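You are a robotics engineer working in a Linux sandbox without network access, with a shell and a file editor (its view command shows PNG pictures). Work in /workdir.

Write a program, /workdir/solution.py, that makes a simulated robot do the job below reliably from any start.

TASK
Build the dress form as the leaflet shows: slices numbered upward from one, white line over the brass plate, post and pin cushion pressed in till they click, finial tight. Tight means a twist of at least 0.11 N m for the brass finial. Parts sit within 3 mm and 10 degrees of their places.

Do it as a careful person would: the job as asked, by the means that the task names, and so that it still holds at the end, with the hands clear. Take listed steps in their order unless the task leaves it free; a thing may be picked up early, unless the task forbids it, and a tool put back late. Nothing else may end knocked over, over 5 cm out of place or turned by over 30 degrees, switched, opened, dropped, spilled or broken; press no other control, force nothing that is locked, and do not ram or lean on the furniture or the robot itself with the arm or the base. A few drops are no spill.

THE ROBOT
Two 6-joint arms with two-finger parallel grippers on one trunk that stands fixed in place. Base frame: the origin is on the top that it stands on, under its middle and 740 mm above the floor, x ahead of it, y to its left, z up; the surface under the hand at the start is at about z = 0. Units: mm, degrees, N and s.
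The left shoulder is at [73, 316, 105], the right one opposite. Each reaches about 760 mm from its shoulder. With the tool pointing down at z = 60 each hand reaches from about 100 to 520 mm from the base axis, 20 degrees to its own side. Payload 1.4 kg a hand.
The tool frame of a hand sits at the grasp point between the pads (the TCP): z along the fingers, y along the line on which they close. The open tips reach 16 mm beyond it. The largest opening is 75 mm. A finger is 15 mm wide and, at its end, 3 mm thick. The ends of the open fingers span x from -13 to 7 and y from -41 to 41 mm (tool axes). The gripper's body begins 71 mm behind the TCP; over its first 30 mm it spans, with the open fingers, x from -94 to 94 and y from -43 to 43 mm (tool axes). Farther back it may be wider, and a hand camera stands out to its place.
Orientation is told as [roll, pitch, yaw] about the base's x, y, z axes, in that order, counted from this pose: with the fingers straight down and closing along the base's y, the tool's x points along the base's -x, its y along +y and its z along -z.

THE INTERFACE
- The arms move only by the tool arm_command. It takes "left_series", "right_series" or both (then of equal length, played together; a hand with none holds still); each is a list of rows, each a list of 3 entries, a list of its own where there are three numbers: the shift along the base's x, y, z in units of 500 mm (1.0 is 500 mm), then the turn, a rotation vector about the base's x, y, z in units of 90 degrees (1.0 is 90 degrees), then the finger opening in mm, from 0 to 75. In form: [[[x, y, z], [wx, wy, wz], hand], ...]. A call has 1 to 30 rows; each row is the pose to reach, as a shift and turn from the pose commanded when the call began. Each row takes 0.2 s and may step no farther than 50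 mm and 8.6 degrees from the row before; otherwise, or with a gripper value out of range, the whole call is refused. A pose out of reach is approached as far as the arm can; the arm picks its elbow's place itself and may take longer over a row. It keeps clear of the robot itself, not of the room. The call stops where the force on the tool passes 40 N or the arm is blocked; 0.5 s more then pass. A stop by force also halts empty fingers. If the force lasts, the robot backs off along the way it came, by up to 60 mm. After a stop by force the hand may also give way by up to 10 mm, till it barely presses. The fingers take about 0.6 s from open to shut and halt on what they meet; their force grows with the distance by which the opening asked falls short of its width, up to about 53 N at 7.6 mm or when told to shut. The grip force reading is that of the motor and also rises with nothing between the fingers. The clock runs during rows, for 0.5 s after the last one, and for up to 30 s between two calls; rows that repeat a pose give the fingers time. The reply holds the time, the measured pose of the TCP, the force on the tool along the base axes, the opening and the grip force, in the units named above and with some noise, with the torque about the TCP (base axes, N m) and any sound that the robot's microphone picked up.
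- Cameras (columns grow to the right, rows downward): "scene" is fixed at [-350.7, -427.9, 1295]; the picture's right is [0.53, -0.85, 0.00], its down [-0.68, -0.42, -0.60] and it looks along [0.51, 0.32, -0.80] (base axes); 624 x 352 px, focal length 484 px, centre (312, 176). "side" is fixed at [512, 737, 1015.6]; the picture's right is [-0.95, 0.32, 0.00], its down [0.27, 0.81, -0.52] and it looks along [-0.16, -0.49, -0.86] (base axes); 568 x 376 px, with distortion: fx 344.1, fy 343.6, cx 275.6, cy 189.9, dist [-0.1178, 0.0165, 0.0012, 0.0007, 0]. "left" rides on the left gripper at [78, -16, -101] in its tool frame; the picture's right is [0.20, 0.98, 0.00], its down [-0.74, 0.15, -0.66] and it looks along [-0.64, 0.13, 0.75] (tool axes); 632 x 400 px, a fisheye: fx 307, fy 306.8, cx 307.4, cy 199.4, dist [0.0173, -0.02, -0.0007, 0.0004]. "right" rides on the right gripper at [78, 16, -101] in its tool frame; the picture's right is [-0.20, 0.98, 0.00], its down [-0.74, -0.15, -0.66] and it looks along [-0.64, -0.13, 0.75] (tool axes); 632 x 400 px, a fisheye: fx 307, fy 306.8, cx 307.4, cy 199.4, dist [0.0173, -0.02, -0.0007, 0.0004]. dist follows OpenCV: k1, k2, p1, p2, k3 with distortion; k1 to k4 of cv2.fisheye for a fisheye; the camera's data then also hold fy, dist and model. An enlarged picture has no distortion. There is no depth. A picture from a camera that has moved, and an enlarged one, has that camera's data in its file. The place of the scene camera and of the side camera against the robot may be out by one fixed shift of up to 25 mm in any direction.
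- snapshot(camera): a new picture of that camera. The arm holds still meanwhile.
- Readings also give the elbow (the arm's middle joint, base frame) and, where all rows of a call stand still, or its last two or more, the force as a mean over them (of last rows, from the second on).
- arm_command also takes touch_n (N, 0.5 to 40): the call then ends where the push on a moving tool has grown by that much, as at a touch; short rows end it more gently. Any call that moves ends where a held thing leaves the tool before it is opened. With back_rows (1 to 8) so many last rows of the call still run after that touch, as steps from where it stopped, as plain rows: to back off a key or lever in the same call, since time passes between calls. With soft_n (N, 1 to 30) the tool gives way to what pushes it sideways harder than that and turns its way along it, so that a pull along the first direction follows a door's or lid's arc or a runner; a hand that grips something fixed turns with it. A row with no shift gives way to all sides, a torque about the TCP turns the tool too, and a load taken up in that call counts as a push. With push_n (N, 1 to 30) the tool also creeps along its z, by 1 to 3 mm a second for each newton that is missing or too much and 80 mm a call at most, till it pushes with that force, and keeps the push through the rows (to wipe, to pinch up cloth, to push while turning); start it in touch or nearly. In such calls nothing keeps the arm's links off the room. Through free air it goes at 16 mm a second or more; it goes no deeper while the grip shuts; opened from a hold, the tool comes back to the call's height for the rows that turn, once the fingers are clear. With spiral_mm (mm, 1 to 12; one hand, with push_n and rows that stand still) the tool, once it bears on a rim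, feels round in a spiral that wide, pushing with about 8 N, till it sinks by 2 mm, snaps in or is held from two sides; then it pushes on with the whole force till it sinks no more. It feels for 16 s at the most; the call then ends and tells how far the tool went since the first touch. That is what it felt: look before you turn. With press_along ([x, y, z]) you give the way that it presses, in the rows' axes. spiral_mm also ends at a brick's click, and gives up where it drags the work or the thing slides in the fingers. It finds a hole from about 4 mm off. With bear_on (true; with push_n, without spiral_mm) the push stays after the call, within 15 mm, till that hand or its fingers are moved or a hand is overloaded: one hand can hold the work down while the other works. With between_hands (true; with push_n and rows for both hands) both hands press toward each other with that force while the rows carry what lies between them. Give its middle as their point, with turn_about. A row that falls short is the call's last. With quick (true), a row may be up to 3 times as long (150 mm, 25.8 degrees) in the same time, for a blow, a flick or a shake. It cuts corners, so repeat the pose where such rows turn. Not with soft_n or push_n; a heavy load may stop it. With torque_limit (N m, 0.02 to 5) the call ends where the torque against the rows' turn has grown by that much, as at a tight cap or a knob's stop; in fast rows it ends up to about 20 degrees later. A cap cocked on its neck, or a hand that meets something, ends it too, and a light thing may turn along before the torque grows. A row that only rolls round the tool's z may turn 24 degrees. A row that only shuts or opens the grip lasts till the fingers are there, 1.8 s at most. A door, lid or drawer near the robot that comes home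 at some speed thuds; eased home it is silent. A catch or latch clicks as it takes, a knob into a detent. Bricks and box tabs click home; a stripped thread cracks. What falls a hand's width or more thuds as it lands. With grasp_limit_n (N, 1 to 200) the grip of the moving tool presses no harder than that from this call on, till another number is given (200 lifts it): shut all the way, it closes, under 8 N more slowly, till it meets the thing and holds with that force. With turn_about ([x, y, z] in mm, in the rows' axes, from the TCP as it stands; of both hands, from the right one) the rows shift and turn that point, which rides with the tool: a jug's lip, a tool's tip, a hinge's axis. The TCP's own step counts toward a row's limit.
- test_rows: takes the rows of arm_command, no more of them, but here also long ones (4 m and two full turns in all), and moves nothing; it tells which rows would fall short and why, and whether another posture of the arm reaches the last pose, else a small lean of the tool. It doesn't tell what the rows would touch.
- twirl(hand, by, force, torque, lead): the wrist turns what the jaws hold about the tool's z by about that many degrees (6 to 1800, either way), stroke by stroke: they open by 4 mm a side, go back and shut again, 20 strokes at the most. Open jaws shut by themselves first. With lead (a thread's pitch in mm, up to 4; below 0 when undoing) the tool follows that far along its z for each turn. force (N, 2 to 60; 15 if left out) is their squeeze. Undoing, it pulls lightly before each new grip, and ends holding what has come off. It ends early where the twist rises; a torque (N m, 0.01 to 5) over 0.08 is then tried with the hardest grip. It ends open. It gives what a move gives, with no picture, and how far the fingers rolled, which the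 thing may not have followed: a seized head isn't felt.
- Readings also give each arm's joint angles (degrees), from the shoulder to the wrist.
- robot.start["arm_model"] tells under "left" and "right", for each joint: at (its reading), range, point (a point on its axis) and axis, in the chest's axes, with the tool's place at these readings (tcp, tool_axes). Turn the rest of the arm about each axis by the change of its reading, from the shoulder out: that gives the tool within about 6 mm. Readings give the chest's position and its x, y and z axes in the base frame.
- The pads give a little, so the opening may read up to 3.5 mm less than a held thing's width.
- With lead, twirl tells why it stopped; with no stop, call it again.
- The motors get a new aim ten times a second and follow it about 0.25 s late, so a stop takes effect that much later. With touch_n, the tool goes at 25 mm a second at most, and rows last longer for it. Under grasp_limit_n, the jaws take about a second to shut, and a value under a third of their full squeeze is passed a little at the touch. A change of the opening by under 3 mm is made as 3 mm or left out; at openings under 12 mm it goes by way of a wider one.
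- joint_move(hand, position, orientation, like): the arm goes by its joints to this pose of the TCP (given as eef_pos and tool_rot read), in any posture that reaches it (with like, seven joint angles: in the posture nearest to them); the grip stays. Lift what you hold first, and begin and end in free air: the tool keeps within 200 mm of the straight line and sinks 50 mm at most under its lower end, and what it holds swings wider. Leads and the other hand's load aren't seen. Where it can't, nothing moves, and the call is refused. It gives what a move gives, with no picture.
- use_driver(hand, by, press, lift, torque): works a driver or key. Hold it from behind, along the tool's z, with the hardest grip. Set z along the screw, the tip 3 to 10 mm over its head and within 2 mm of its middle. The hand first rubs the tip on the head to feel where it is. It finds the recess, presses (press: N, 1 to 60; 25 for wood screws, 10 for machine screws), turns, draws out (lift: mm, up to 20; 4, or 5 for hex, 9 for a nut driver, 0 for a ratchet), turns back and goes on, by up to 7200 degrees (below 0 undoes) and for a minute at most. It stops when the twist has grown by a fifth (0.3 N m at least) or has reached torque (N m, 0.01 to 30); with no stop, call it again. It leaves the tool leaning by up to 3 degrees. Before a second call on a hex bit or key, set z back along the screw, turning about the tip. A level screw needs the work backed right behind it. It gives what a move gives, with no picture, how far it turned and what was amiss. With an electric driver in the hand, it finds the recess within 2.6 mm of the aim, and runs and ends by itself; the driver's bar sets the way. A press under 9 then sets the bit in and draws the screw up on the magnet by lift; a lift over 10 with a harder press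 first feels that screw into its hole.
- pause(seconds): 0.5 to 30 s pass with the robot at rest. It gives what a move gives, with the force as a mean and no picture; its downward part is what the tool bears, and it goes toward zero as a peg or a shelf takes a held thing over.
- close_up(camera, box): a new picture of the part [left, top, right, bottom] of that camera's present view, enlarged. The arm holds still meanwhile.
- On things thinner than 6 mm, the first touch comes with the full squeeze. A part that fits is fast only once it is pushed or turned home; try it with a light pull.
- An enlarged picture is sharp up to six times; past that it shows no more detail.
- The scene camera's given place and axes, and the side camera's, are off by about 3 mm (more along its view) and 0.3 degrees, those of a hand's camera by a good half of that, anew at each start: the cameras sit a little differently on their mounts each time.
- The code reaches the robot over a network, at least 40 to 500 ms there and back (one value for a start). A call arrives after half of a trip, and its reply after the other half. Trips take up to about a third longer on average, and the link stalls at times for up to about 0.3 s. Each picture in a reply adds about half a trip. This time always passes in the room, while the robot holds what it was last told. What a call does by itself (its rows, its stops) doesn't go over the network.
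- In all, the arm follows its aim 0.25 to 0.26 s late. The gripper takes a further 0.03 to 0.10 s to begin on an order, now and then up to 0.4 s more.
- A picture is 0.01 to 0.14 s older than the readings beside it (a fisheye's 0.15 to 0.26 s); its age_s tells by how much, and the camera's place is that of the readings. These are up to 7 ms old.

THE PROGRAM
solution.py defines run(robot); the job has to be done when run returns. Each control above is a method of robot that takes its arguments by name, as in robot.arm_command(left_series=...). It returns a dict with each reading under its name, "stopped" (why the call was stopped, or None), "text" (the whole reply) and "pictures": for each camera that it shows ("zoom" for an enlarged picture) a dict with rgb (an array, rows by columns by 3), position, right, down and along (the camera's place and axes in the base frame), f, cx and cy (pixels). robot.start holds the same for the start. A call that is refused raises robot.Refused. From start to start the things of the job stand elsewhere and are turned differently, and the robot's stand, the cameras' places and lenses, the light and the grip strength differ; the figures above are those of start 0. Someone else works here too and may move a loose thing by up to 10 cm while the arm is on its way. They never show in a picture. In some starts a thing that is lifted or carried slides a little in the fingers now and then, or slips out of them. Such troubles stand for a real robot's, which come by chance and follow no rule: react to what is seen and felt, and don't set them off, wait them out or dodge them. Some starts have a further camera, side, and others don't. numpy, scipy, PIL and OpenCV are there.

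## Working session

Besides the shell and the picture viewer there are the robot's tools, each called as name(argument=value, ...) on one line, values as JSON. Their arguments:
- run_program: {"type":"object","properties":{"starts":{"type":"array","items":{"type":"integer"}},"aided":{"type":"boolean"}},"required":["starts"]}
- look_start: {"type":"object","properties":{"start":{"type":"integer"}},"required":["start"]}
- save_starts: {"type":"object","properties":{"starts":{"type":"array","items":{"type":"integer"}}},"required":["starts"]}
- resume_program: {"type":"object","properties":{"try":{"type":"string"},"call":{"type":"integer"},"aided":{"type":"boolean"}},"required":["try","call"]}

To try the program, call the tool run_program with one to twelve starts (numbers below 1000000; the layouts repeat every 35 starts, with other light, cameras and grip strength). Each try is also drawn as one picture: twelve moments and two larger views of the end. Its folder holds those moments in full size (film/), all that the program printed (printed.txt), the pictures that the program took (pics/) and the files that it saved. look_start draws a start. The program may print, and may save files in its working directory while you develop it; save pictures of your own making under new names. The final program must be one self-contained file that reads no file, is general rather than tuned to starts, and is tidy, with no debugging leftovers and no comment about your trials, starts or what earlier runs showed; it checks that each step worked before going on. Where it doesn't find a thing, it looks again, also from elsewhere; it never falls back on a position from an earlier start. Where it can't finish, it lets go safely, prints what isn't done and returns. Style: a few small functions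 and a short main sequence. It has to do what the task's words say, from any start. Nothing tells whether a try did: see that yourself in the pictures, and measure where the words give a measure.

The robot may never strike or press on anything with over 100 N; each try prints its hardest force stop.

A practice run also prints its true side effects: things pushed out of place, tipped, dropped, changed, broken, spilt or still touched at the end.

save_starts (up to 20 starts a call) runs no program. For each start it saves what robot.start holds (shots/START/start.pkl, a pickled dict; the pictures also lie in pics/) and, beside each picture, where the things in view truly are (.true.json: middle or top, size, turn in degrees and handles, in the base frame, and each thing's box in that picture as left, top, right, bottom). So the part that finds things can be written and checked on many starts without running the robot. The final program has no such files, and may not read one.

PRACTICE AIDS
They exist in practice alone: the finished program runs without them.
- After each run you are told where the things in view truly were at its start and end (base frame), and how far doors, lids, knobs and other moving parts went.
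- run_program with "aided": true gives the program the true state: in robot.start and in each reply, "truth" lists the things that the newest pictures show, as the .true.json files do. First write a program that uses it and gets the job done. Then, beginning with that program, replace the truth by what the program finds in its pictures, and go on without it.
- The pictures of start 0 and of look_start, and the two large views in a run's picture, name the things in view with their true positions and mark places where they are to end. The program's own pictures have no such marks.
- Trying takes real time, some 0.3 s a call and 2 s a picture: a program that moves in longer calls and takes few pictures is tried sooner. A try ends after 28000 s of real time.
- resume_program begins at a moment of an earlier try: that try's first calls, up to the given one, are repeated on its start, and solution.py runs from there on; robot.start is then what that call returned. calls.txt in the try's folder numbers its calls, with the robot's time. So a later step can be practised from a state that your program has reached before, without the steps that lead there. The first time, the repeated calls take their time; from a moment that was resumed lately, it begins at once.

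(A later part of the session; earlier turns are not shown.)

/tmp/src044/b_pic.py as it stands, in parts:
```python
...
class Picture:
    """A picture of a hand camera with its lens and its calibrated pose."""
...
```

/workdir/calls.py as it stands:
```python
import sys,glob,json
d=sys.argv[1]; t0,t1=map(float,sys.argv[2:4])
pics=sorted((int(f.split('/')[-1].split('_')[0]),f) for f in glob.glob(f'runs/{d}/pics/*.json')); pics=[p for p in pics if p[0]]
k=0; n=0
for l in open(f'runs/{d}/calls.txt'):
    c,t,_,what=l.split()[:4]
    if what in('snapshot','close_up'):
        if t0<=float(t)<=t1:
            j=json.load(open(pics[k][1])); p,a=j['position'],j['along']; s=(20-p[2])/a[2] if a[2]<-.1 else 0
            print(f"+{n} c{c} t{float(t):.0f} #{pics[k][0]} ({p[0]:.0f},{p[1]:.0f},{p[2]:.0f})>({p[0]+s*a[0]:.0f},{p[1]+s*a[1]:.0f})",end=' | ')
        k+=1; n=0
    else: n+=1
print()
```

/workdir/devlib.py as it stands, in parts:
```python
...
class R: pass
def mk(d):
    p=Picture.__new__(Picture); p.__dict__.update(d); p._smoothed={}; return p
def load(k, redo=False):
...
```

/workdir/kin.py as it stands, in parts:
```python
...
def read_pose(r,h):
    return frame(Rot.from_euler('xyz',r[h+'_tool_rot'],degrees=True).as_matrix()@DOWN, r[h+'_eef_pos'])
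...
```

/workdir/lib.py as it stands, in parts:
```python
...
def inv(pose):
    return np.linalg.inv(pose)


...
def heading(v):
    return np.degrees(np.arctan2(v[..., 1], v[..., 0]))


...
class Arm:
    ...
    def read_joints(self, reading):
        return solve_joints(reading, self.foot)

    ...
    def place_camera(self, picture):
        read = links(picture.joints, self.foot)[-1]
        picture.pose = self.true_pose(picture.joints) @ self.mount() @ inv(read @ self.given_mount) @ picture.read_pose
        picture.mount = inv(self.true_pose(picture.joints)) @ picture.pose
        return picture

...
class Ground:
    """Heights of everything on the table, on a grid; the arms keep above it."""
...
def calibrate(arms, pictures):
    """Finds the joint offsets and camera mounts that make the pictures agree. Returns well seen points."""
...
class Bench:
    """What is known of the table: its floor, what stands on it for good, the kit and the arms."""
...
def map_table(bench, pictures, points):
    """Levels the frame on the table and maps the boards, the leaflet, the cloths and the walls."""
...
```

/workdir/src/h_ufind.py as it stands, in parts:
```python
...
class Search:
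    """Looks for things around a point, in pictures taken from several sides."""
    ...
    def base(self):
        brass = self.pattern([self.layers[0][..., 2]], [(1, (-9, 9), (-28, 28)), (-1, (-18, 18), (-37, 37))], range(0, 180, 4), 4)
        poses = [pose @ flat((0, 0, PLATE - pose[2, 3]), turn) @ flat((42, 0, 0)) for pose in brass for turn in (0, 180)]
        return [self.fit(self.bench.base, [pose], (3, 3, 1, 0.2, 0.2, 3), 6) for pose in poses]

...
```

run_program(starts=[101,104,90,71,72,73,76,82,87,88])

```text
start 101: the program ran to its end; ended at 840 s after 298 calls; force stops 0; side effects: none; picture: runs/050_start101/film.png
truly, at the start (base frame, mm): brass collar middle [435.0, 460.0, 13.0], turned -70.0 degrees; turned stem middle [227.0, -75.0, 15.0], turned 0.0 degrees; blue body slice middle [220.0, 110.0, 15.0], turned -120.0 degrees; pink body slice middle [326.0, 170.0, 15.0], turned -168.0 degrees; yellow body slice middle [454.0, 296.0, 7.0], turned -150.0 degrees; green body slice middle [367.0, 596.0, 15.0], turned 0.0 degrees; blue body slice middle [262.0, 689.0, 15.0], turned 0.0 degrees; pink body slice middle [186.0, 286.0, 7.0], turned -165.0 degrees; yellow body slice middle [451.0, 174.0, 15.0], turned 123.0 degrees; green body slice middle [367.0, 695.0, 15.0], turned 180.0 degrees; blue body slice middle [367.0, 80.0, 15.0], turned 0.0 degrees; pink body slice middle [121.0, 449.0, 7.0], turned -78.0 degrees; yellow body slice middle [262.0, -10.0, 15.0], turned -180.0 degrees; green body slice middle [281.0, 507.0, 15.0], turned -10.0 degrees; linen neck middle [444.0, 45.0, 17.0], turned -87.0 degrees; neck ring middle [459.0, 552.0, 12.0], turned -141.0 degrees
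truly, at the end (base frame, mm): brass collar middle [435.0, 460.0, 13.0], turned -70.0 degrees; turned stem middle [227.0, -75.0, 15.0], turned 0.0 degrees; blue body slice middle [220.0, 110.0, 15.0], turned -120.0 degrees; pink body slice middle [326.0, 170.0, 15.0], turned -168.0 degrees; yellow body slice middle [454.0, 296.0, 7.0], turned -150.0 degrees; green body slice middle [367.0, 596.0, 15.0], turned 0.0 degrees; blue body slice middle [262.0, 689.0, 15.0], turned 0.0 degrees; pink body slice middle [186.0, 286.0, 7.0], turned -165.0 degrees; yellow body slice middle [451.0, 174.0, 15.0], turned 123.0 degrees; green body slice middle [367.0, 695.0, 15.0], turned 180.0 degrees; blue body slice middle [367.0, 80.0, 15.0], turned 0.0 degrees; pink body slice middle [121.0, 449.0, 7.0], turned -78.0 degrees; yellow body slice middle [262.0, -10.0, 15.0], turned -180.0 degrees; green body slice middle [281.0, 507.0, 15.0], turned -10.0 degrees; linen neck middle [444.0, 45.0, 17.0], turned -87.0 degrees; neck ring middle [459.0, 552.0, 12.0], turned -141.0 degrees
Giving up, as the base is nowhere to be seen. Not mounted: pin cushion, post, collar, stem, slice 1, slice 2, slice 3, slice 4, slice 5, slice 6, slice 7, slice 8, slice 9, slice 10, slice 11, slice 12, neck, neck ring, finial

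start 104: the program ran to its end; ended at 2431 s after 1348 calls; force stops 0; side effects: none; picture: runs/050_start104/film.png
truly, at the start (base frame, mm): brass collar middle [64.0, 534.0, 5.0], turned 124.0 degrees; turned stem middle [319.0, 99.0, 23.0], turned -42.0 degrees; blue body slice middle [456.0, 209.0, 7.0], turned -136.0 degrees; pink body slice middle [238.0, 710.0, 7.0], turned 175.0 degrees; yellow body slice middle [582.0, -97.0, 7.0], turned 66.0 degrees; green body slice middle [367.0, 496.0, 15.0], turned 0.0 degrees; blue body slice middle [262.0, 590.0, 15.0], turned 0.0 degrees; pink body slice middle [175.0, 19.0, 7.0], turned 125.0 degrees; yellow body slice middle [175.0, -91.0, 7.0], turned 86.0 degrees; green body slice middle [367.0, 595.0, 15.0], turned 180.0 degrees; blue body slice middle [367.0, -20.0, 15.0], turned 0.0 degrees; pink body slice middle [137.0, 165.0, 7.0], turned -24.0 degrees; yellow body slice middle [262.0, -110.0, 15.0], turned -180.0 degrees; green body slice middle [140.0, 321.0, 7.0], turned -87.0 degrees; linen neck middle [490.0, 126.0, 17.0], turned -13.0 degrees; neck ring middle [273.0, 407.0, 12.0], turned 174.0 degrees
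truly, at the end (base frame, mm): brass collar middle [345.0, 257.0, 36.0], turned -41.0 degrees; turned stem middle [345.0, 258.0, 56.0], turned -5.0 degrees; blue body slice middle [346.0, 260.0, 77.0], turned -32.0 degrees; pink body slice middle [345.0, 259.0, 90.0], turned -32.0 degrees; yellow body slice middle [346.0, 259.0, 103.0], turned -31.0 degrees; green body slice middle [345.0, 258.0, 116.0], turned -31.0 degrees; blue body slice middle [344.0, 257.0, 129.0], turned -31.0 degrees; pink body slice middle [344.0, 257.0, 142.0], turned -31.0 degrees; yellow body slice middle [343.0, 256.0, 155.0], turned -31.0 degrees; green body slice middle [342.0, 253.0, 168.0], turned -32.0 degrees; blue body slice middle [342.0, 254.0, 180.0], turned -31.0 degrees; pink body slice middle [343.0, 255.0, 193.0], turned -32.0 degrees; yellow body slice middle [345.0, 258.0, 206.0], turned -31.0 degrees; green body slice middle [345.0, 258.0, 219.0], turned -31.0 degrees; linen neck middle [345.0, 258.0, 235.0], turned -19.0 degrees; neck ring middle [345.0, 258.0, 248.0], turned 127.0 degrees
Trying again: the post does not go into its place
The dress form is built.

start 90: the program ran to its end; ended at 2747 s after 1649 calls; force stops 0; side effects: none; picture: runs/050_start90/film.png
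truly, at the start (base frame, mm): brass collar middle [84.0, 492.0, 5.0], turned -169.0 degrees; turned stem middle [270.0, 168.0, 23.0], turned 119.0 degrees; blue body slice middle [240.0, 265.0, 15.0], turned 178.0 degrees; pink body slice middle [304.0, 594.0, 15.0], turned -19.0 degrees; yellow body slice middle [367.0, 282.0, 15.0], turned 0.0 degrees; green body slice middle [367.0, 696.0, 15.0], turned 0.0 degrees; blue body slice middle [336.0, 911.0, 7.0], turned 121.0 degrees; pink body slice middle [385.0, 25.0, 12.0], turned 98.0 degrees; yellow body slice middle [206.0, 395.0, 7.0], turned 135.0 degrees; green body slice middle [367.0, 795.0, 15.0], turned 180.0 degrees; blue body slice middle [367.0, 180.0, 15.0], turned 0.0 degrees; pink body slice middle [262.0, 698.0, 15.0], turned 180.0 degrees; yellow body slice middle [262.0, 90.0, 15.0], turned -180.0 degrees; green body slice middle [163.0, 487.0, 7.0], turned 26.0 degrees; linen neck middle [503.0, 145.0, 17.0], turned 32.0 degrees; neck ring middle [480.0, 505.0, 4.0], turned -95.0 degrees
truly, at the end (base frame, mm): brass collar middle [331.0, 452.0, 36.0], turned 38.0 degrees; turned stem middle [331.0, 452.0, 56.0], turned -153.0 degrees; blue body slice middle [332.0, 450.0, 77.0], turned -153.0 degrees; pink body slice middle [332.0, 450.0, 90.0], turned -152.0 degrees; yellow body slice middle [331.0, 450.0, 103.0], turned -152.0 degrees; green body slice middle [331.0, 451.0, 116.0], turned -153.0 degrees; blue body slice middle [331.0, 453.0, 129.0], turned -155.0 degrees; pink body slice middle [330.0, 453.0, 142.0], turned -152.0 degrees; yellow body slice middle [330.0, 454.0, 155.0], turned -152.0 degrees; green body slice middle [328.0, 456.0, 168.0], turned -153.0 degrees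; blue body slice middle [329.0, 456.0, 180.0], turned -153.0 degrees; pink body slice middle [329.0, 455.0, 193.0], turned -153.0 degrees; yellow body slice middle [331.0, 452.0, 206.0], turned -153.0 degrees; green body slice middle [331.0, 451.0, 219.0], turned -153.0 degrees; linen neck middle [331.0, 452.0, 235.0], turned 83.0 degrees; neck ring middle [331.0, 452.0, 248.0], turned -159.0 degrees
Trying again: the pin cushion cannot be held steady over its place
Trying again: the pin cushion slipped out of the fingers
Trying again: the pin cushion cannot be grasped the right way
Trying again: the slice 1 slipped out of the fingers
Trying again: the slice 5 cannot be grasped the right way
Trying again: a pose is out of the left arm's reach
Trying again: the finial slipped out of the fingers
The dress form is built.

start 71: the program ran to its end; ended at 1975 s after 1206 calls; force stops 0; side effects: none; picture: runs/050_start71/film.png
truly, at the start (base frame, mm): brass collar middle [476.0, 345.0, 10.0], turned 70.0 degrees; turned stem middle [533.0, -15.0, 15.0], turned -40.0 degrees; blue body slice middle [233.0, 2.0, 15.0], turned -175.0 degrees; pink body slice middle [223.0, 385.0, 15.0], turned -120.0 degrees; yellow body slice middle [415.0, 95.0, 15.0], turned -46.0 degrees; green body slice middle [367.0, 496.0, 15.0], turned 0.0 degrees; blue body slice middle [262.0, 590.0, 15.0], turned 0.0 degrees; pink body slice middle [398.0, -126.0, 15.0], turned -19.0 degrees; yellow body slice middle [213.0, 116.0, 15.0], turned -103.0 degrees; green body slice middle [367.0, 595.0, 15.0], turned -180.0 degrees; blue body slice middle [367.0, -20.0, 15.0], turned 0.0 degrees; pink body slice middle [166.0, 271.0, 7.0], turned -81.0 degrees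; yellow body slice middle [262.0, -110.0, 15.0], turned -180.0 degrees; green body slice middle [454.0, 208.0, 7.0], turned 89.0 degrees; linen neck middle [345.0, -198.0, 9.0], turned 24.0 degrees; neck ring middle [389.0, 682.0, 4.0], turned -134.0 degrees
truly, at the end (base frame, mm): brass collar middle [336.0, 242.0, 36.0], turned 139.0 degrees; turned stem middle [335.0, 243.0, 56.0], turned -33.0 degrees; blue body slice middle [336.0, 245.0, 77.0], turned -30.0 degrees; pink body slice middle [336.0, 244.0, 90.0], turned -30.0 degrees; yellow body slice middle [336.0, 244.0, 103.0], turned -30.0 degrees; green body slice middle [336.0, 244.0, 116.0], turned -30.0 degrees; blue body slice middle [335.0, 242.0, 129.0], turned -31.0 degrees; pink body slice middle [335.0, 242.0, 142.0], turned -31.0 degrees; yellow body slice middle [335.0, 241.0, 155.0], turned -30.0 degrees; green body slice middle [333.0, 239.0, 168.0], turned -30.0 degrees; blue body slice middle [333.0, 239.0, 180.0], turned -30.0 degrees; pink body slice middle [334.0, 240.0, 193.0], turned -30.0 degrees; yellow body slice middle [336.0, 243.0, 206.0], turned -30.0 degrees; green body slice middle [336.0, 244.0, 219.0], turned -30.0 degrees; linen neck middle [336.0, 243.0, 235.0], turned 121.0 degrees; neck ring middle [336.0, 243.0, 248.0], turned -103.0 degrees
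The dress form is built.

start 72: the program ran to its end; ended at 2567 s after 1375 calls; force stops 0; side effects: none; picture: runs/050_start72/film.png
truly, at the start (base frame, mm): brass collar middle [428.0, 210.0, 5.0], turned -32.0 degrees; turned stem middle [282.0, 7.0, 23.0], turned 167.0 degrees; blue body slice middle [572.0, -140.0, 7.0], turned 120.0 degrees; pink body slice middle [190.0, 295.0, 11.0], turned -115.0 degrees; yellow body slice middle [127.0, 104.0, 7.0], turned 26.0 degrees; green body slice middle [367.0, 396.0, 15.0], turned 0.0 degrees; blue body slice middle [262.0, 489.0, 15.0], turned 0.0 degrees; pink body slice middle [407.0, -265.0, 13.0], turned -157.0 degrees; yellow body slice middle [187.0, -21.0, 11.0], turned 26.0 degrees; green body slice middle [367.0, 495.0, 15.0], turned -180.0 degrees; blue body slice middle [367.0, -120.0, 15.0], turned 0.0 degrees; pink body slice middle [192.0, 398.0, 12.0], turned 176.0 degrees; yellow body slice middle [262.0, -210.0, 15.0], turned 180.0 degrees; green body slice middle [450.0, 82.0, 7.0], turned 162.0 degrees; linen neck middle [203.0, -124.0, 14.0], turned -123.0 degrees; neck ring middle [359.0, 263.0, 12.0], turned -92.0 degrees
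truly, at the end (base frame, mm): brass collar middle [346.0, 149.0, 36.0], turned -77.0 degrees; turned stem middle [346.0, 149.0, 56.0], turned -149.0 degrees; blue body slice middle [347.0, 150.0, 77.0], turned -44.0 degrees; pink body slice middle [347.0, 150.0, 90.0], turned -47.0 degrees; yellow body slice middle [347.0, 150.0, 103.0], turned -46.0 degrees; green body slice middle [346.0, 149.0, 116.0], turned -46.0 degrees; blue body slice middle [345.0, 148.0, 129.0], turned -46.0 degrees; pink body slice middle [344.0, 148.0, 142.0], turned -45.0 degrees; yellow body slice middle [344.0, 147.0, 155.0], turned -46.0 degrees; green body slice middle [341.0, 145.0, 168.0], turned -46.0 degrees; blue body slice middle [342.0, 146.0, 180.0], turned -46.0 degrees; pink body slice middle [343.0, 146.0, 193.0], turned -46.0 degrees; yellow body slice middle [345.0, 148.0, 206.0], turned -46.0 degrees; green body slice middle [346.0, 149.0, 219.0], turned -46.0 degrees; linen neck middle [346.0, 148.0, 235.0], turned 21.0 degrees; neck ring middle [346.0, 148.0, 248.0], turned -81.0 degrees
Trying again: the fingers missed the slice 11
Trying again: the neck ring is not where it was
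The dress form is built.

start 73: the program ran to its end; ended at 2214 s after 1359 calls; force stops 0; side effects: none; picture: runs/050_start73/film.png
truly, at the start (base frame, mm): brass collar middle [461.0, 92.0, 5.0], turned -53.0 degrees; turned stem middle [584.0, -167.0, 15.0], turned 161.0 degrees; blue body slice middle [261.0, -83.0, 15.0], turned 16.0 degrees; pink body slice middle [181.0, 290.0, 11.0], turned 14.0 degrees; yellow body slice middle [373.0, -44.0, 15.0], turned 171.0 degrees; green body slice middle [367.0, 396.0, 15.0], turned 0.0 degrees; blue body slice middle [262.0, 490.0, 15.0], turned 0.0 degrees; pink body slice middle [372.0, -242.0, 15.0], turned 46.0 degrees; yellow body slice middle [477.0, -59.0, 15.0], turned -72.0 degrees; green body slice middle [367.0, 495.0, 15.0], turned -180.0 degrees; blue body slice middle [367.0, -120.0, 15.0], turned 0.0 degrees; pink body slice middle [262.0, 398.0, 15.0], turned -180.0 degrees; yellow body slice middle [262.0, -210.0, 15.0], turned -180.0 degrees; green body slice middle [407.0, 315.0, 15.0], turned -173.0 degrees; linen neck middle [167.0, -78.0, 9.0], turned 89.0 degrees; neck ring middle [439.0, 246.0, 11.0], turned -68.0 degrees
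truly, at the end (base frame, mm): brass collar middle [330.0, 145.0, 36.0], turned 25.0 degrees; turned stem middle [330.0, 144.0, 56.0], turned -23.0 degrees; blue body slice middle [332.0, 145.0, 77.0], turned -40.0 degrees; pink body slice middle [332.0, 145.0, 90.0], turned -44.0 degrees; yellow body slice middle [332.0, 145.0, 103.0], turned -40.0 degrees; green body slice middle [332.0, 145.0, 116.0], turned -41.0 degrees; blue body slice middle [331.0, 144.0, 129.0], turned -41.0 degrees; pink body slice middle [329.0, 143.0, 142.0], turned -41.0 degrees; yellow body slice middle [330.0, 143.0, 155.0], turned -41.0 degrees; green body slice middle [327.0, 140.0, 168.0], turned -42.0 degrees; blue body slice middle [327.0, 140.0, 180.0], turned -41.0 degrees; pink body slice middle [328.0, 141.0, 193.0], turned -41.0 degrees; yellow body slice middle [331.0, 144.0, 206.0], turned -41.0 degrees; green body slice middle [331.0, 144.0, 219.0], turned -41.0 degrees; linen neck middle [331.0, 144.0, 235.0], turned -164.0 degrees; neck ring middle [331.0, 144.0, 248.0], turned -1.0 degrees
Trying again: the pin cushion slipped out of the fingers
Trying again: the slice 9 slipped out of the fingers
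The dress form is built.

start 76: the program ran to its end; ended at 2167 s after 1223 calls; force stops 0; side effects: none; picture: runs/050_start76/film.png
truly, at the start (base frame, mm): brass collar middle [555.0, 416.0, 5.0], turned -168.0 degrees; turned stem middle [452.0, 186.0, 15.0], turned -37.0 degrees; blue body slice middle [262.0, -113.0, 15.0], turned 0.0 degrees; pink body slice middle [251.0, 317.0, 15.0], turned 6.0 degrees; yellow body slice middle [383.0, -9.0, 15.0], turned 27.0 degrees; green body slice middle [367.0, 396.0, 15.0], turned 0.0 degrees; blue body slice middle [262.0, 489.0, 15.0], turned 0.0 degrees; pink body slice middle [458.0, -287.0, 7.0], turned -168.0 degrees; yellow body slice middle [191.0, 25.0, 11.0], turned -12.0 degrees; green body slice middle [367.0, 495.0, 15.0], turned 180.0 degrees; blue body slice middle [367.0, -120.0, 15.0], turned 0.0 degrees; pink body slice middle [262.0, 398.0, 15.0], turned 180.0 degrees; yellow body slice middle [262.0, -210.0, 15.0], turned 180.0 degrees; green body slice middle [389.0, 607.0, 7.0], turned 167.0 degrees; linen neck middle [564.0, -158.0, 9.0], turned 16.0 degrees; neck ring middle [424.0, 311.0, 12.0], turned -167.0 degrees
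truly, at the end (base frame, mm): brass collar middle [333.0, 146.0, 36.0], turned 152.0 degrees; turned stem middle [332.0, 147.0, 56.0], turned -25.0 degrees; blue body slice middle [333.0, 148.0, 77.0], turned -41.0 degrees; pink body slice middle [333.0, 148.0, 90.0], turned -41.0 degrees; yellow body slice middle [333.0, 148.0, 103.0], turned -41.0 degrees; green body slice middle [332.0, 147.0, 116.0], turned -41.0 degrees; blue body slice middle [331.0, 146.0, 129.0], turned -41.0 degrees; pink body slice middle [331.0, 146.0, 142.0], turned -41.0 degrees; yellow body slice middle [331.0, 145.0, 155.0], turned -42.0 degrees; green body slice middle [329.0, 143.0, 168.0], turned -42.0 degrees; blue body slice middle [329.0, 144.0, 180.0], turned -42.0 degrees; pink body slice middle [330.0, 145.0, 193.0], turned -42.0 degrees; yellow body slice middle [332.0, 147.0, 206.0], turned -42.0 degrees; green body slice middle [332.0, 148.0, 219.0], turned -42.0 degrees; linen neck middle [332.0, 147.0, 235.0], turned -166.0 degrees; neck ring middle [332.0, 147.0, 248.0], turned -94.0 degrees
Trying again: the slice 10 slipped out of the fingers
The dress form is built.

start 82: the program ran to its end; ended at 2042 s after 1182 calls; force stops 0; side effects: none; picture: runs/050_start82/film.png
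truly, at the start (base frame, mm): brass collar middle [372.0, 101.0, 13.0], turned 21.0 degrees; turned stem middle [545.0, -160.0, 17.0], turned -50.0 degrees; blue body slice middle [245.0, -19.0, 15.0], turned -177.0 degrees; pink body slice middle [207.0, 406.0, 14.0], turned -129.0 degrees; yellow body slice middle [242.0, 73.0, 15.0], turned -87.0 degrees; green body slice middle [367.0, 496.0, 15.0], turned 0.0 degrees; blue body slice middle [262.0, 590.0, 15.0], turned 0.0 degrees; pink body slice middle [169.0, 138.0, 7.0], turned -82.0 degrees; yellow body slice middle [362.0, -132.0, 15.0], turned 115.0 degrees; green body slice middle [367.0, 595.0, 15.0], turned 180.0 degrees; blue body slice middle [367.0, -20.0, 15.0], turned 0.0 degrees; pink body slice middle [152.0, 223.0, 7.0], turned -14.0 degrees; yellow body slice middle [262.0, -110.0, 15.0], turned 180.0 degrees; green body slice middle [446.0, 141.0, 13.0], turned 81.0 degrees; linen neck middle [62.0, 102.0, 9.0], turned 57.0 degrees; neck ring middle [443.0, 346.0, 11.0], turned -130.0 degrees
truly, at the end (base frame, mm): turned stem middle [341.0, 246.0, 56.0], turned -39.0 degrees; blue body slice middle [343.0, 248.0, 77.0], turned -33.0 degrees; pink body slice middle [343.0, 248.0, 90.0], turned -30.0 degrees; yellow body slice middle [343.0, 248.0, 103.0], turned -33.0 degrees; green body slice middle [342.0, 247.0, 116.0], turned -35.0 degrees; blue body slice middle [342.0, 245.0, 129.0], turned -32.0 degrees; pink body slice middle [341.0, 244.0, 142.0], turned -33.0 degrees; yellow body slice middle [341.0, 244.0, 155.0], turned -33.0 degrees; green body slice middle [339.0, 242.0, 168.0], turned -33.0 degrees; blue body slice middle [339.0, 242.0, 180.0], turned -33.0 degrees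; pink body slice middle [340.0, 243.0, 193.0], turned -33.0 degrees; yellow body slice middle [342.0, 246.0, 206.0], turned -33.0 degrees; green body slice middle [342.0, 247.0, 219.0], turned -33.0 degrees; linen neck middle [342.0, 246.0, 235.0], turned -121.0 degrees; neck ring middle [342.0, 246.0, 248.0], turned -8.0 degrees; square post middle [342.0, 246.0, 137.0], turned -33.0 degrees
Trying again: the fingers missed the slice 1
Trying again: the slice 1 is not where it was
The dress form is built.

start 87: the program ran to its end; ended at 2830 s after 1344 calls; force stops 0; side effects: none; picture: runs/050_start87/film.png
truly, at the start (base frame, mm): brass collar middle [473.0, 484.0, 5.0], turned 128.0 degrees; turned stem middle [377.0, 12.0, 15.0], turned -28.0 degrees; blue body slice middle [244.0, 204.0, 15.0], turned -5.0 degrees; pink body slice middle [110.0, 670.0, 7.0], turned 113.0 degrees; yellow body slice middle [151.0, 405.0, 7.0], turned -159.0 degrees; green body slice middle [367.0, 696.0, 15.0], turned 0.0 degrees; blue body slice middle [139.0, 821.0, 7.0], turned -140.0 degrees; yellow body slice middle [342.0, 270.0, 15.0], turned 82.0 degrees; green body slice middle [367.0, 795.0, 15.0], turned 180.0 degrees; blue body slice middle [367.0, 180.0, 15.0], turned 0.0 degrees; pink body slice middle [262.0, 698.0, 15.0], turned 180.0 degrees; yellow body slice middle [262.0, 90.0, 15.0], turned -180.0 degrees; green body slice middle [313.0, 606.0, 15.0], turned 159.0 degrees; linen neck middle [466.0, 264.0, 17.0], turned -15.0 degrees; neck ring middle [121.0, 583.0, 4.0], turned 60.0 degrees; square post middle [495.0, 694.0, 25.0], turned 161.0 degrees
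truly, at the end (base frame, mm): brass collar middle [333.0, 428.0, 37.0], turned 79.0 degrees; turned stem middle [333.0, 428.0, 56.0], turned 92.0 degrees; blue body slice middle [334.0, 427.0, 77.0], turned -142.0 degrees; pink body slice middle [334.0, 427.0, 90.0], turned -142.0 degrees; yellow body slice middle [334.0, 427.0, 103.0], turned -142.0 degrees; green body slice middle [334.0, 427.0, 116.0], turned -142.0 degrees; blue body slice middle [333.0, 429.0, 129.0], turned -142.0 degrees; pink body slice middle [332.0, 430.0, 142.0], turned -142.0 degrees; yellow body slice middle [332.0, 430.0, 155.0], turned -142.0 degrees; green body slice middle [330.0, 432.0, 168.0], turned -146.0 degrees; blue body slice middle [330.0, 432.0, 181.0], turned -143.0 degrees; pink body slice middle [330.0, 431.0, 194.0], turned -142.0 degrees; yellow body slice middle [333.0, 428.0, 207.0], turned -142.0 degrees; green body slice middle [313.0, 569.0, 15.0], turned 177.0 degrees; linen neck middle [332.0, 428.0, 222.0], turned 8.0 degrees; neck ring middle [332.0, 428.0, 235.0], turned 37.0 degrees
Trying again: the fingers missed the slice 8
Trying again: the slice 12 slipped out of the fingers
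Trying again: the neck ring is not in its place
Giving up, as the neck ring is nowhere to be seen. Not mounted: neck ring, finial

start 88: the program ran to its end; ended at 2667 s after 1420 calls; force stops 0; side effects: none; picture: runs/050_start88/film.png
truly, at the start (base frame, mm): brass collar middle [490.0, 543.0, 13.0], turned -109.0 degrees; turned stem middle [354.0, -91.0, 15.0], turned -17.0 degrees; blue body slice middle [214.0, 152.0, 15.0], turned -37.0 degrees; pink body slice middle [159.0, 373.0, 7.0], turned 172.0 degrees; yellow body slice middle [457.0, 293.0, 7.0], turned 129.0 degrees; green body slice middle [367.0, 596.0, 15.0], turned 0.0 degrees; blue body slice middle [262.0, 689.0, 15.0], turned 0.0 degrees; pink body slice middle [116.0, -57.0, 7.0], turned -2.0 degrees; yellow body slice middle [446.0, -58.0, 15.0], turned 175.0 degrees; green body slice middle [367.0, 695.0, 15.0], turned 180.0 degrees; blue body slice middle [367.0, 80.0, 15.0], turned 0.0 degrees; pink body slice middle [255.0, 606.0, 15.0], turned -78.0 degrees; yellow body slice middle [262.0, -10.0, 15.0], turned -180.0 degrees; green body slice middle [386.0, 497.0, 15.0], turned 70.0 degrees; linen neck middle [384.0, 143.0, 17.0], turned -166.0 degrees; neck ring middle [530.0, 801.0, 4.0], turned 177.0 degrees
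truly, at the end (base frame, mm): brass collar middle [347.0, 331.0, 36.0], turned 152.0 degrees; turned stem middle [346.0, 331.0, 56.0], turned 49.0 degrees; blue body slice middle [347.0, 329.0, 77.0], turned -176.0 degrees; pink body slice middle [346.0, 330.0, 90.0], turned -176.0 degrees; yellow body slice middle [347.0, 329.0, 103.0], turned -176.0 degrees; green body slice middle [347.0, 330.0, 116.0], turned -178.0 degrees; blue body slice middle [347.0, 332.0, 129.0], turned -175.0 degrees; pink body slice middle [347.0, 333.0, 142.0], turned -176.0 degrees; yellow body slice middle [347.0, 333.0, 155.0], turned -176.0 degrees; green body slice middle [346.0, 336.0, 168.0], turned -177.0 degrees; blue body slice middle [346.0, 336.0, 180.0], turned -176.0 degrees; pink body slice middle [346.0, 335.0, 193.0], turned -176.0 degrees; yellow body slice middle [347.0, 331.0, 206.0], turned -176.0 degrees; green body slice middle [347.0, 330.0, 219.0], turned -176.0 degrees; linen neck middle [347.0, 331.0, 235.0], turned 148.0 degrees; neck ring middle [347.0, 331.0, 248.0], turned 39.0 degrees
Trying again: the neck ring does not go into its place
Trying again: the fingers missed the neck ring
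The dress form is built.
```

```bash
cd /workdir; python3 calls.py 050_start101 100 420; sed -n 1,100p src/h_table.py; sed -n 1,60p src/b_pic.py
```

```text
+1 c45 t104 #60 (321,-335,229)>(383,66) | +1 c47 t107 #62 (374,-352,248)>(409,-145) | +1 c49 t112 #65 (239,-340,310)>(239,-340) | +1 c51 t117 #67 (296,-174,235)>(437,-527) | +1 c53 t121 #70 (307,-284,237)>(558,-329) | +1 c55 t125 #72 (121,-285,252)>(377,-329) | +2 c58 t136 #76 (295,367,230)>(537,506) | +1 c60 t140 #78 (139,345,244)>(313,547) | +1 c62 t145 #81 (352,535,255)>(203,640) | +1 c64 t150 #83 (279,536,255)>(528,942) | +1 c66 t154 #86 (162,612,246)>(198,970) | +1 c68 t159 #88 (45,661,243)>(275,722) | +1 c70 t164 #91 (100,412,242)>(103,676) | +1 c72 t168 #93 (124,450,244)>(-77,531) | +3 c76 t211 #99 (245,581,220)>(363,1261) | +1 c78 t214 #101 (104,679,225)>(580,1162) | +1 c80 t220 #104 (427,553,172)>(-23,1490) | +1 c82 t225 #106 (19,708,121)>(19,708) | +1 c84 t230 #108 (322,614,171)>(1133,1822) | +1 c86 t234 #111 (221,708,118)>(221,708) | +1 c88 t237 #113 (198,775,120)>(198,775) | +1 c90 t240 #115 (306,598,116)>(306,598) | +1 c92 t245 #117 (290,487,217)>(664,1047) | +1 c94 t249 #120 (202,632,222)>(810,874) | +1 c96 t254 #122 (450,420,220)>(430,1027) | +1 c98 t257 #124 (514,363,114)>(514,363) | +1 c100 t264 #127 (152,610,265)>(20,1104) | +1 c102 t268 #129 (-58,638,228)>(330,1251) | +1 c104 t273 #131 (336,620,172)>(-388,1236) | +1 c106 t279 #134 (-151,646,122)>(-151,646) | +1 c108 t287 #136 (382,632,286)>(230,635) | +1 c110 t294 #138 (175,468,260)>(439,886) | +1 c112 t298 #141 (141,678,216)>(503,674) | +1 c114 t304 #143 (436,467,192)>(305,633) | +1 c116 t311 #145 (277,528,217)>(841,894) | +1 c118 t315 #148 (447,379,219)>(554,962) | +1 c120 t321 #150 (222,705,173)>(1283,654) | +1 c122 t325 #152 (262,447,114)>(262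,447) | +2 c125 t334 #156 (179,655,283)>(37,598) | +1 c127 t341 #158 (57,421,263)>(131,927) | +1 c129 t345 #160 (-44,600,227)>(122,690) | +1 c131 t352 #163 (281,539,215)>(-33,704) | +2 c134 t363 #166 (316,498,274)>(385,353) | +2 c137 t372 #170 (396,330,251)>(307,432) | +1 c139 t378 #172 (103,388,260)>(545,570) | +1 c141 t383 #174 (219,621,191)>(360,472) | +1 c143 t389 #176 (304,389,259)>(747,562) | +1 c145 t393 #179 (437,277,212)>(569,605) | +1 c147 t399 #181 (350,570,174)>(779,359) | +2 c150 t407 #184 (558,412,223)>(464,481) | +1 c152 t414 #186 (298,359,257)>(635,695) | +1 c154 t420 #189 (517,478,223)>(410,525) | 


# ---------------------------------------------------------------- mapping the table

def tones(colours):
    """Brightness, redness and yellowness of logarithmic colours."""
    red, green, blue = np.moveaxis(colours, -1, 0)
    return np.stack([0.6 * green, red - green, green - blue], -1)


def overhead(pictures, places):
    """Tones at places: the median of the pictures that see them best; nan where none does."""
    if len(places) > 80:
        return np.concatenate([overhead(pictures, half) for half in np.array_split(places, 2)])
    layers, merits = [], []
    for picture in pictures:
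        pixels, away = picture.project(places), picture.eye - places
        layers.append(picture.colours(pixels, cv2.GaussianBlur(picture.rgb, None, 0.6)))
        merits.append((picture.shows(pixels) * away[..., 2] / norm(away) ** 2).astype(np.float32))
    best = np.argsort(merits, 0)[-5:]
    hidden = np.take_along_axis(np.array(merits), best, 0) <= 0
    layers = np.ma.array(np.take_along_axis(np.array(layers), best[..., None], 0), mask=np.stack([hidden] * 3, -1))
    return tones(np.log(np.ma.median(layers, 0).filled(np.nan) + 25))


def inside(points, xs, ys):
    return (points[..., 0] > xs[0]) & (points[..., 0] < xs[1]) & (points[..., 1] > ys[0]) & (points[..., 1] < ys[1])


def pattern_places(images, places, pattern, turns, count, allowed=True):
    """Level poses at which a pattern of weighted rectangles (weight, xs, ys) answers images of places best."""
    cell = norm(places[0][1, 0] - places[0][0, 0])
    reach = int(max(np.hypot(np.abs(xs).max(), np.abs(ys).max()) for _, xs, ys in pattern) / cell)
    grid = np.moveaxis(np.indices((2 * reach + 1,) * 2) - reach, 0, -1) * cell
    masks = [[weight * inside(grid @ rot(UP * turn)[:2, :2], xs, ys) for weight, xs, ys in pattern] for turn in turns]
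    kernels = [sum(mask / np.count_nonzero(mask) for mask in group) for group in masks]
    images = [np.nan_to_num(image, nan=np.nanmedian(image)).astype(np.float32) for image in images]
    best, which = 0, 0
    for index, (image, kernel) in enumerate(itertools.product(images, kernels)):
        answer = cv2.filter2D(image, -1, kernel) * allowed
        best, which = np.maximum(best, answer), np.where(answer > best, index, which)
    layer, turn = np.divmod(which, len(turns))
    peaks = sorted(map(tuple, np.argwhere((best == ndimage.maximum_filter(best, reach)) & (best > 0))), key=lambda peak: -best[peak])
    return [flat(places[layer[peak]][peak], turns[turn[peak]]) for peak in peaks[:count]]


def best_views(pictures, point, count):
    away = np.array([picture.eye for picture in pictures]) - point
    merit = [picture.shows(picture.project(point)) for picture in pictures] * away[:, 2] / norm(away) ** 2
    return [pictures[i] for i in np.argsort(-merit)[:count] if merit[i] > 0]


def find_boards(pictures):
    """Poses of the two boards; they are redder than what is around them."""
    places = np.dstack([Ground.PLACES, np.full(Ground.SHAPE, BOARD)])[::2, ::2]
    board, (x, y) = tray(), BOARD_SIZE / 2
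    pattern = [(1, (-x, x), (-y, y)), (-1, (-x - 30, x + 30), (-y - 30, y + 30))]
    fits = []
    for pose in pattern_places([overhead(pictures, places)[..., 1].clip(-0.15, 0.2)], [places], pattern, range(-44, 46, 2), 4):
        views = best_views(pictures, pose[:3, 3], 12)
        fit = locate(Guess(board, shifted(pose, -BOARD * UP), views, (3, 3, 6, 1, 1, 1)), step=2.5)
        fits.append(locate(Guess(board, fit.pose, views, (2, 2, 2, 1, 1, 1))))
    fits = sorted(fits, key=lambda fit: -fit.score)
    trace("boards", [round(fit.score, 2) for fit in fits])
    if len(fits) < 2 or fits[1].score < 0.24:
        raise Failed("the boards are not seen")
    return np.array([fit.pose for fit in fits[:2]])


def level(bench, pictures, points):
    """Moves the frame so that a nearly level plane through some points comes to z = 0. Returns that move."""
    x, y, z = np.linalg.lstsq(points * [1, 1, 0] + UP, points[:, 2], rcond=None)[0]
    move = frame(rot(np.degrees([-y, x, 0]))) @ frame(at=-z * UP)
    for arm in bench.arms:
        arm.stand = move @ arm.stand
    for thing in [*pictures, *(thing for thing in [bench.base, *bench.parts] if thing.pose is not None)]:
        thing.pose = move @ thing.pose
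    return move


def leaflet_heights(pictures, points):
    """Heights of the leaflet: the leaning plane with most of the high landmarks, as wide as it is bright."""
    high = points[points[:, 2] > 50]
    if len(high) < 20:
        raise Failed("the leaflet is not seen")
    triples = high[np.random.default_rng(0).integers(len(high), size=(300, 3))]
    normals = unit(np.cross(triples[:, 1] - triples[:, 0], triples[:, 2] - triples[:, 0]))
    near = np.abs(high @ normals.T - np.sum(normals * triples[:, 0], 1)) < 4 * norm(normals) - 1e-3
    sheet = high[near[:, near.sum(0).argmax()]]
    centre, normal = sheet.mean(0), np.linalg.svd(sheet - sheet.mean(0), full_matrices=False)[2][2]
    across = unit(np.cross(normal, UP))
    upward, steps = np.cross(across, normal), np.mean(np.percentile(sheet @ across, [1, 99])) + np.arange(-45, 46 + LEAFLET) - LEAFLET / 2
    strip = centre + (steps - centre @ across)[:, None, None] * across + (np.arange(10, 50, 3) - centre[2])[:, None] * upward / upward[2]
    rises = np.nan_to_num(ndimage.gaussian_filter1d(overhead(pictures, strip)[..., 0], 2, 0, 1)).mean(1)
    middle = steps[np.argmax(rises[:-LEAFLET] - rises[LEAFLET:])] + LEAFLET / 2
    trace("leaflet", np.round([len(sheet), middle - steps.mean(), np.max(rises[:-LEAFLET] - rises[LEAFLET:]) * 100]))
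    heights = centre @ normal / normal[2] - Ground.PLACES @ normal[:2] / normal[2]
    return np.clip(heights, 0, 275) * (np.abs(Ground.PLACES @ across[:2] - middle) < LEAFLET / 2 + 2)




# ---------------------------------------------------------------- pictures

def blur_for(pixels):
    return 2 ** int(np.clip(round(np.log2(pixels)), 0, 4))


@functools.lru_cache(16)
def blurred(picture, blur):
    return np.log(cv2.GaussianBlur(picture.rgb.astype(np.float32), None, 0.6 * blur) + 25)


@functools.lru_cache(10)
def edge_directions(picture, blur):
    image = blurred(picture, blur_for(blur / 2))
    across, down = (cv2.Sobel(image, cv2.CV_32F, *order, scale=max(1, blur / 2) / 4) for order in ((1, 0), (0, 1)))
    power = (across ** 2 + down ** 2).sum(2)
    directions = np.dstack([(down ** 2 - across ** 2).sum(2), -2 * (across * down).sum(2)])
    directions /= (0.5 * power + cv2.GaussianBlur(power, None, 1.5 * blur) + 0.06 ** 2)[..., None]
    return cv2.GaussianBlur(directions, None, 0.6 * blur)


class Picture:
    """A picture of a hand camera with its lens and its calibrated pose."""

    _free = _original = None
    play = 0.7                        # by how much it may disagree with other pictures (mm)

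    def __init__(self, data, hand, joints, mount, gap):
        self.rgb = np.asarray(data["rgb"])
        self.hand, self.joints, self.gap = hand, joints, gap
        self.centre = np.array([data["cx"], data["cy"]]) - 0.5
        self.focal = np.array([data["f"], data.get("fy", data["f"])])
        self.lens = data["dist"] if data.get("model") == "fisheye" else None
        axes = Rotation.from_matrix(np.transpose([data["right"], data["down"], data["along"]]))
        self.read_pose = frame(axes.as_matrix(), data["position"])
        self.pose, self.mount = self.read_pose, mount

    @property
    def eye(self):
        return self.pose[:3, 3]

    def bend(self, angle):
        return 1 + np.polyval([*self.lens[::-1], 0], angle ** 2)

    def pixels(self, local):
        if self.lens is None:
            plane = local[..., :2] / np.maximum(local[..., 2:], 1e-3)
        else:
            angle = np.minimum(np.arctan2(norm(local[..., :2]), local[..., 2]), 1.5)
            plane = unit(local[..., :2]) * (angle * self.bend(angle))[..., None]
        return np.clip(plane * self.focal + self.centre, -9000, 9000)

    def project(self, points):
        return self.pixels(apply(inv(self.pose), points))

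    def rays(self, pixels):
        """Directions in the camera's own axes."""
        plane = (np.asarray(pixels, float) - self.centre) / self.focal
```

View /workdir/runs/050_start101/film.png

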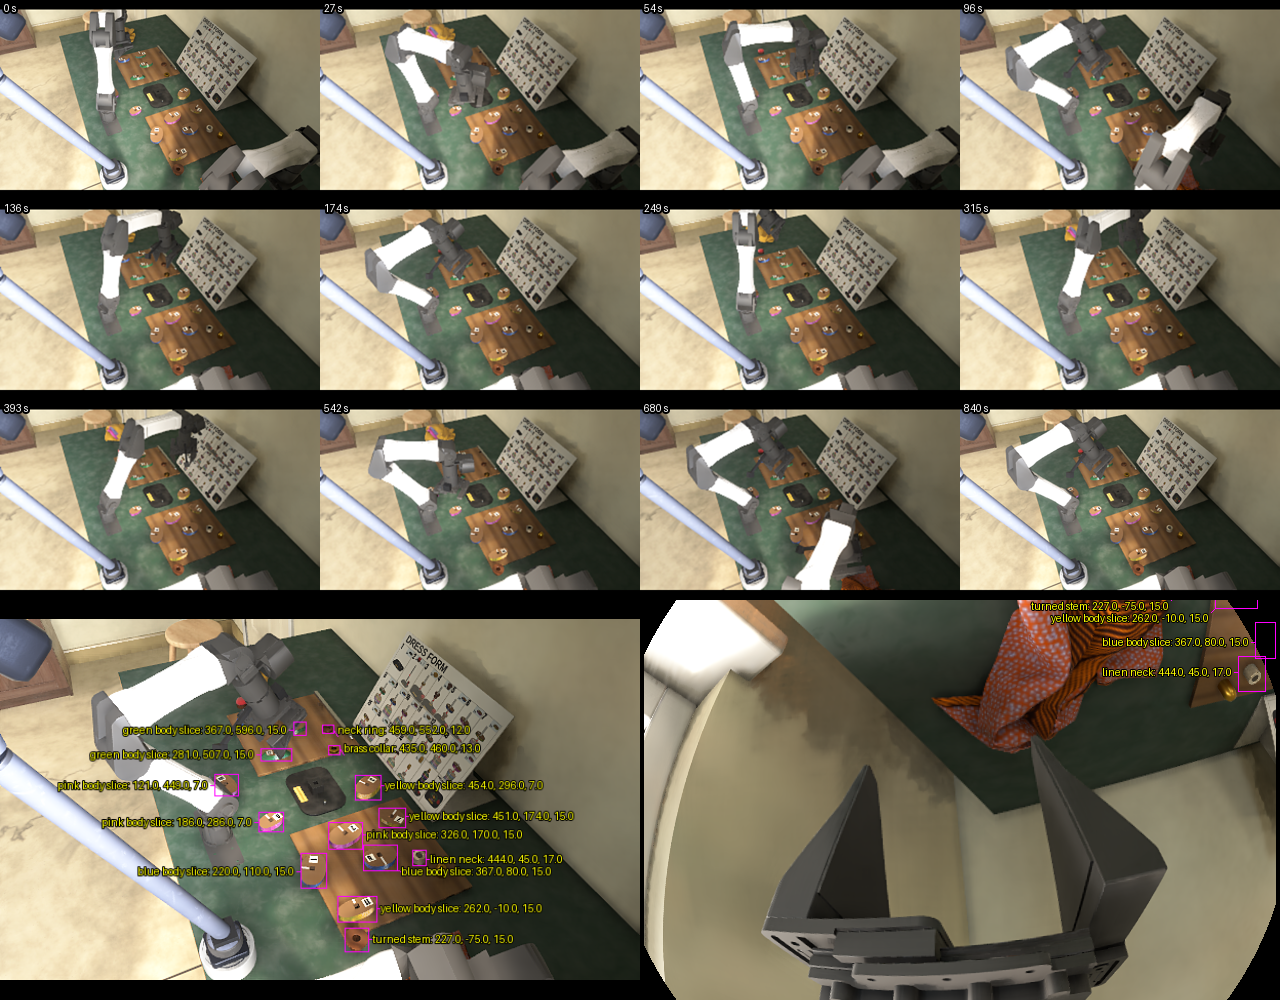

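save_starts(starts=[101,87,90,104,88,72,71,73,76,82])

```text
shots/101: start.pkl, pics/000_scene.true.json, pics/000_right.true.json, pics/000_left.true.json, pics/000_side.true.json
shots/87: start.pkl, pics/000_scene.true.json, pics/000_right.true.json, pics/000_left.true.json, pics/000_side.true.json
shots/90: start.pkl, pics/000_scene.true.json, pics/000_right.true.json, pics/000_left.true.json, pics/000_side.true.json
shots/104: start.pkl, pics/000_scene.true.json, pics/000_right.true.json, pics/000_left.true.json, pics/000_side.true.json
shots/88: start.pkl, pics/000_scene.true.json, pics/000_right.true.json, pics/000_left.true.json, pics/000_side.true.json
shots/72: start.pkl, pics/000_scene.true.json, pics/000_right.true.json, pics/000_left.true.json, pics/000_side.true.json
shots/71: start.pkl, pics/000_scene.true.json, pics/000_right.true.json, pics/000_left.true.json, pics/000_side.true.json
shots/73: start.pkl, pics/000_scene.true.json, pics/000_right.true.json, pics/000_left.true.json, pics/000_side.true.json
shots/76: start.pkl, pics/000_scene.true.json, pics/000_right.true.json, pics/000_left.true.json, pics/000_side.true.json
shots/82: start.pkl, pics/000_scene.true.json, pics/000_right.true.json, pics/000_left.true.json, pics/000_side.true.json
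```

```bash
cd /workdir && export OMP_NUM_THREADS=1 OPENBLAS_NUM_THREADS=1 && cat > replay.py <<'E'
from devlib import *
import json, sys
def surveyed(d):
    """the bench after calibration and mapping, from a run's saved survey pictures"""
    k=d.split('start')[1]; r=R(); r.start=pickle.load(open(f'/workdir/shots/{k}/start.pkl','rb')); b=Bench(r); f=f'/workdir/data/re{d}.pkl'
    if os.path.exists(f):
        errs,L,ds,b.centre,b.wood,fl,fx,b.sheet=pickle.load(open(f,'rb')); b.floor,b.fixed=Ground(fl),Ground(fx)
        for a,e in zip(b.arms,errs): a.errors,a.stand=e,L
        return b,[mk(x) for x in ds]
    pics=[]
    for g in sorted(glob.glob(f'/workdir/runs/{d}/pics/*_[lr]*.json'))[2:]:
        j=json.load(open(g)); j['rgb']=cv2.imread(g[:-4]+'png')[...,::-1].copy(); a=b.arms['right' in g.split('/')[-1]]
        p=Picture(j,a.name,None,None,75.); p.joints=a.read_joints(p.read_pose@inv(a.given_mount)); pics.append(a.place_camera(p))
    calibrate(b.arms,pics[:26]); map_table(b,pics,calibrate(b.arms,pics))
    for p in pics: p._free=None
    pickle.dump(([a.errors for a in b.arms],b.arms[0].stand,[p.__dict__ for p in pics],b.centre,b.wood,b.floor.heights,b.fixed.heights,b.sheet),open(f,'wb'))
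    return b,pics
if __name__=='__main__':
    for d in sys.argv[1:]:
        b,pics=surveyed(d); print(d,b.centre,[a.errors for a in b.arms])
        S=Search(b,pics,b.centre,560)
        for v,t,pose in S.base(): print(round(v,2),pose[:3,3],round(heading(pose[:3,0])))
E
(python3 replay.py 050_start87 > /tmp/r87.txt 2>&1 &); time python3 replay.py 050_start101; cat /tmp/r87.txt; sed -n 60,113p src/b_pic.py; grep -n "def base_plate" -A16 src/f_things.py
```

```text
   boards [0.64, 0.47, 0.16, 0.14] 
   leaflet [314.   7.  19.] 
050_start101 [348.97 338.34   0.  ] [array([-0.51,  1.05, -0.76,  3.12,  1.04, -0.42,  0.15, -0.02,  0.15,  0.  ,  2.62, -0.1 , -0.03, -1.49, -1.7 ,  2.83]), array([-0.46,  0.17, -0.08,  3.2 , -0.09,  1.78,  0.17, -0.04, -0.03, -0.05,  0.43,  1.01,  0.42,  1.48,  1.7 , -2.83])]
0.15 [467.41  35.09  10.1 ] 92
0.17 [470.87 -47.87  10.01] -88
0.11 [390.4  489.14   9.95] 136
0.12 [450.67 429.03   9.97] -45
0.09 [145.55 451.23   9.95] 20
0.1 [ 66.12 422.39   9.71] -160
0.19 [333.56 897.36   9.85] 136
0.13 [390.49 839.04  10.36] -44
   boards [0.56, 0.47, 0.2, 0.13] 
   leaflet [307.  -4.  17.] 
050_start87 [365.97 445.51   0.  ] [array([ 0.41,  0.32, -0.28, -1.4 ,  0.43, -1.08,  0.21,  0.01,  0.04, -0.01,  0.83,  0.72, -2.38,  0.18,  1.36,  0.16]), array([-0.29,  0.2 , -0.47, -2.45,  3.04, -1.05,  0.19,  0.09, -0.01, -0.01,  0.07,  0.94, -1.35, -0.18, -1.36, -0.16])]
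0.52 [331.05 445.47   9.2 ] 1
0.24 [247.26 443.12   9.94] -177
0.15 [499.45 138.34  10.11] 76
0.14 [479.64  58.87   9.72] -104
0.13 [444.51 517.8    9.74] 136
0.14 [504.72 464.36  10.27] -44
0.14 [261.02 733.45   9.33] 91
0.14 [263.27 653.01  10.59] -90
        plane = (np.asarray(pixels, float) - self.centre) / self.focal
        if self.lens is None:
            return unit(np.concatenate([plane, np.ones_like(plane[..., :1])], -1))
        angle = radius = norm(plane)
        for _ in range(6):
            angle = radius / self.bend(angle)
        return np.concatenate([unit(plane) * np.sin(angle)[..., None], np.cos(angle)[..., None]], -1)

    def cover(self, solids, margin=1.5):
        """Mask of the pixels within a margin (mm) of convex solids, each given by points on it."""
        mask = np.zeros(self.rgb.shape[:2], np.uint8)
        distance = max([norm(solid - self.eye).mean() for solid in solids[:1]] + [100])
        for solid in solids:
            cv2.fillConvexPoly(mask, cv2.convexHull(self.project(solid).astype(np.int32)), 1)
        return cv2.distanceTransform(1 - mask, cv2.DIST_L2, 3) <= margin * self.focal[0] / distance

    @property
    def free(self):
        """Mask of the pixels that show neither the gripper nor the lens's rim."""
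        if self._free is None:
            hand = self.pose @ inv(self.mount)
            self._free = ~self.cover([apply(hand, filled(solid, 15)) for solid in finger_solids(self.gap) + [PALM + 5 * UP]])
            if self.lens is not None:
                grid = np.indices(self._free.shape)[::-1].transpose(1, 2, 0)
                self._free &= norm(grid - self.centre) < self.focal[0]
            self._free[[0, 1, -2, -1]] = self._free[:, [0, 1, -2, -1]] = False
        return self._free

    def without(self, solids, margin=1.5):
        """A copy in which these solids hide what is behind them."""
        other = copy.copy(self)
        other._free, other._original = self.free & ~self.cover(solids, margin), self._original or self
        return other

    def shows(self, pixels):
        height, width = self.free.shape
        u, v = np.moveaxis(np.rint(pixels).astype(int), -1, 0)
        return self.free[np.clip(v, 0, height - 1), np.clip(u, 0, width - 1)]

    def colours(self, pixels, image=None):
        """Colours at an array of pixels."""
        image = self.rgb if image is None else image
        where = np.asarray(pixels, np.float32)
        rows = where if where.ndim == 3 else where.reshape(-1, 1, 2)
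        found = cv2.remap(image, rows, None, cv2.INTER_LINEAR, borderMode=cv2.BORDER_REPLICATE)
        return found.reshape(where.shape[:-1] + image.shape[2:]).astype(np.float32)

    def smoothed(self, pixels):
        """The picture on a logarithmic scale, blurred for sampling it in steps of so many pixels."""
        return blurred(self._original or self, blur_for(pixels))

    def lines(self, pixels):
        """Edges, widened to about so many pixels, as the cosine and sine of twice their direction."""
        return edge_directions(self._original or self, blur_for(pixels)) * self.free[..., None]
137:def base_plate():
138-    corners = [(35, 55), (-35, 55), (-35, -55), (35, -55)]
139-    outline = np.concatenate([(x, y, 0) + 25 * toward(90 * k + np.arange(0.0, 91, 15)) for k, (x, y) in enumerate(corners)])
140-    pin = loft([oval(z, radius)[::3] + PIN for radius, z in ((3.9, 0), (3.9, 10.5), (2.9, 11.5))])
141-    shape = [square_loft([(15.9, 0), (15.9, SOCKET)]), patch((-5.1, 5.1), (-5.1, 5.1), SOCKET, -1, 0.8),
142-             patch((-50.7, -32.6), (-27.9, 27.9), 0.3, 1), pin]
143-    return Thing("base", np.concatenate(shape), outline, 15, 10, frame(), [(z, 15.5) for z in (6, 14, 22)])
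144-
145-
146-def tray():
147-    """A board on which parts lie."""
148-    corners = box(*np.outer(BOARD_SIZE, [-0.5, 0.5]), (0, BOARD))
149-    ring = corners[[0, 1, 1, 0, 0], [0, 0, 1, 1, 0]]
150-    shape = [edge([a[k], b[k]], unit(np.cross(b[k] - a[k], UP)), face, step=6) for a, b in zip(ring, ring[1:]) for k, face in enumerate((-UP, UP))]
151-    return Thing("board", np.concatenate(shape), corners.reshape(-1, 3))
152-
153-
real	0m28.172s
user	0m25.063s
sys	0m1.789s
```

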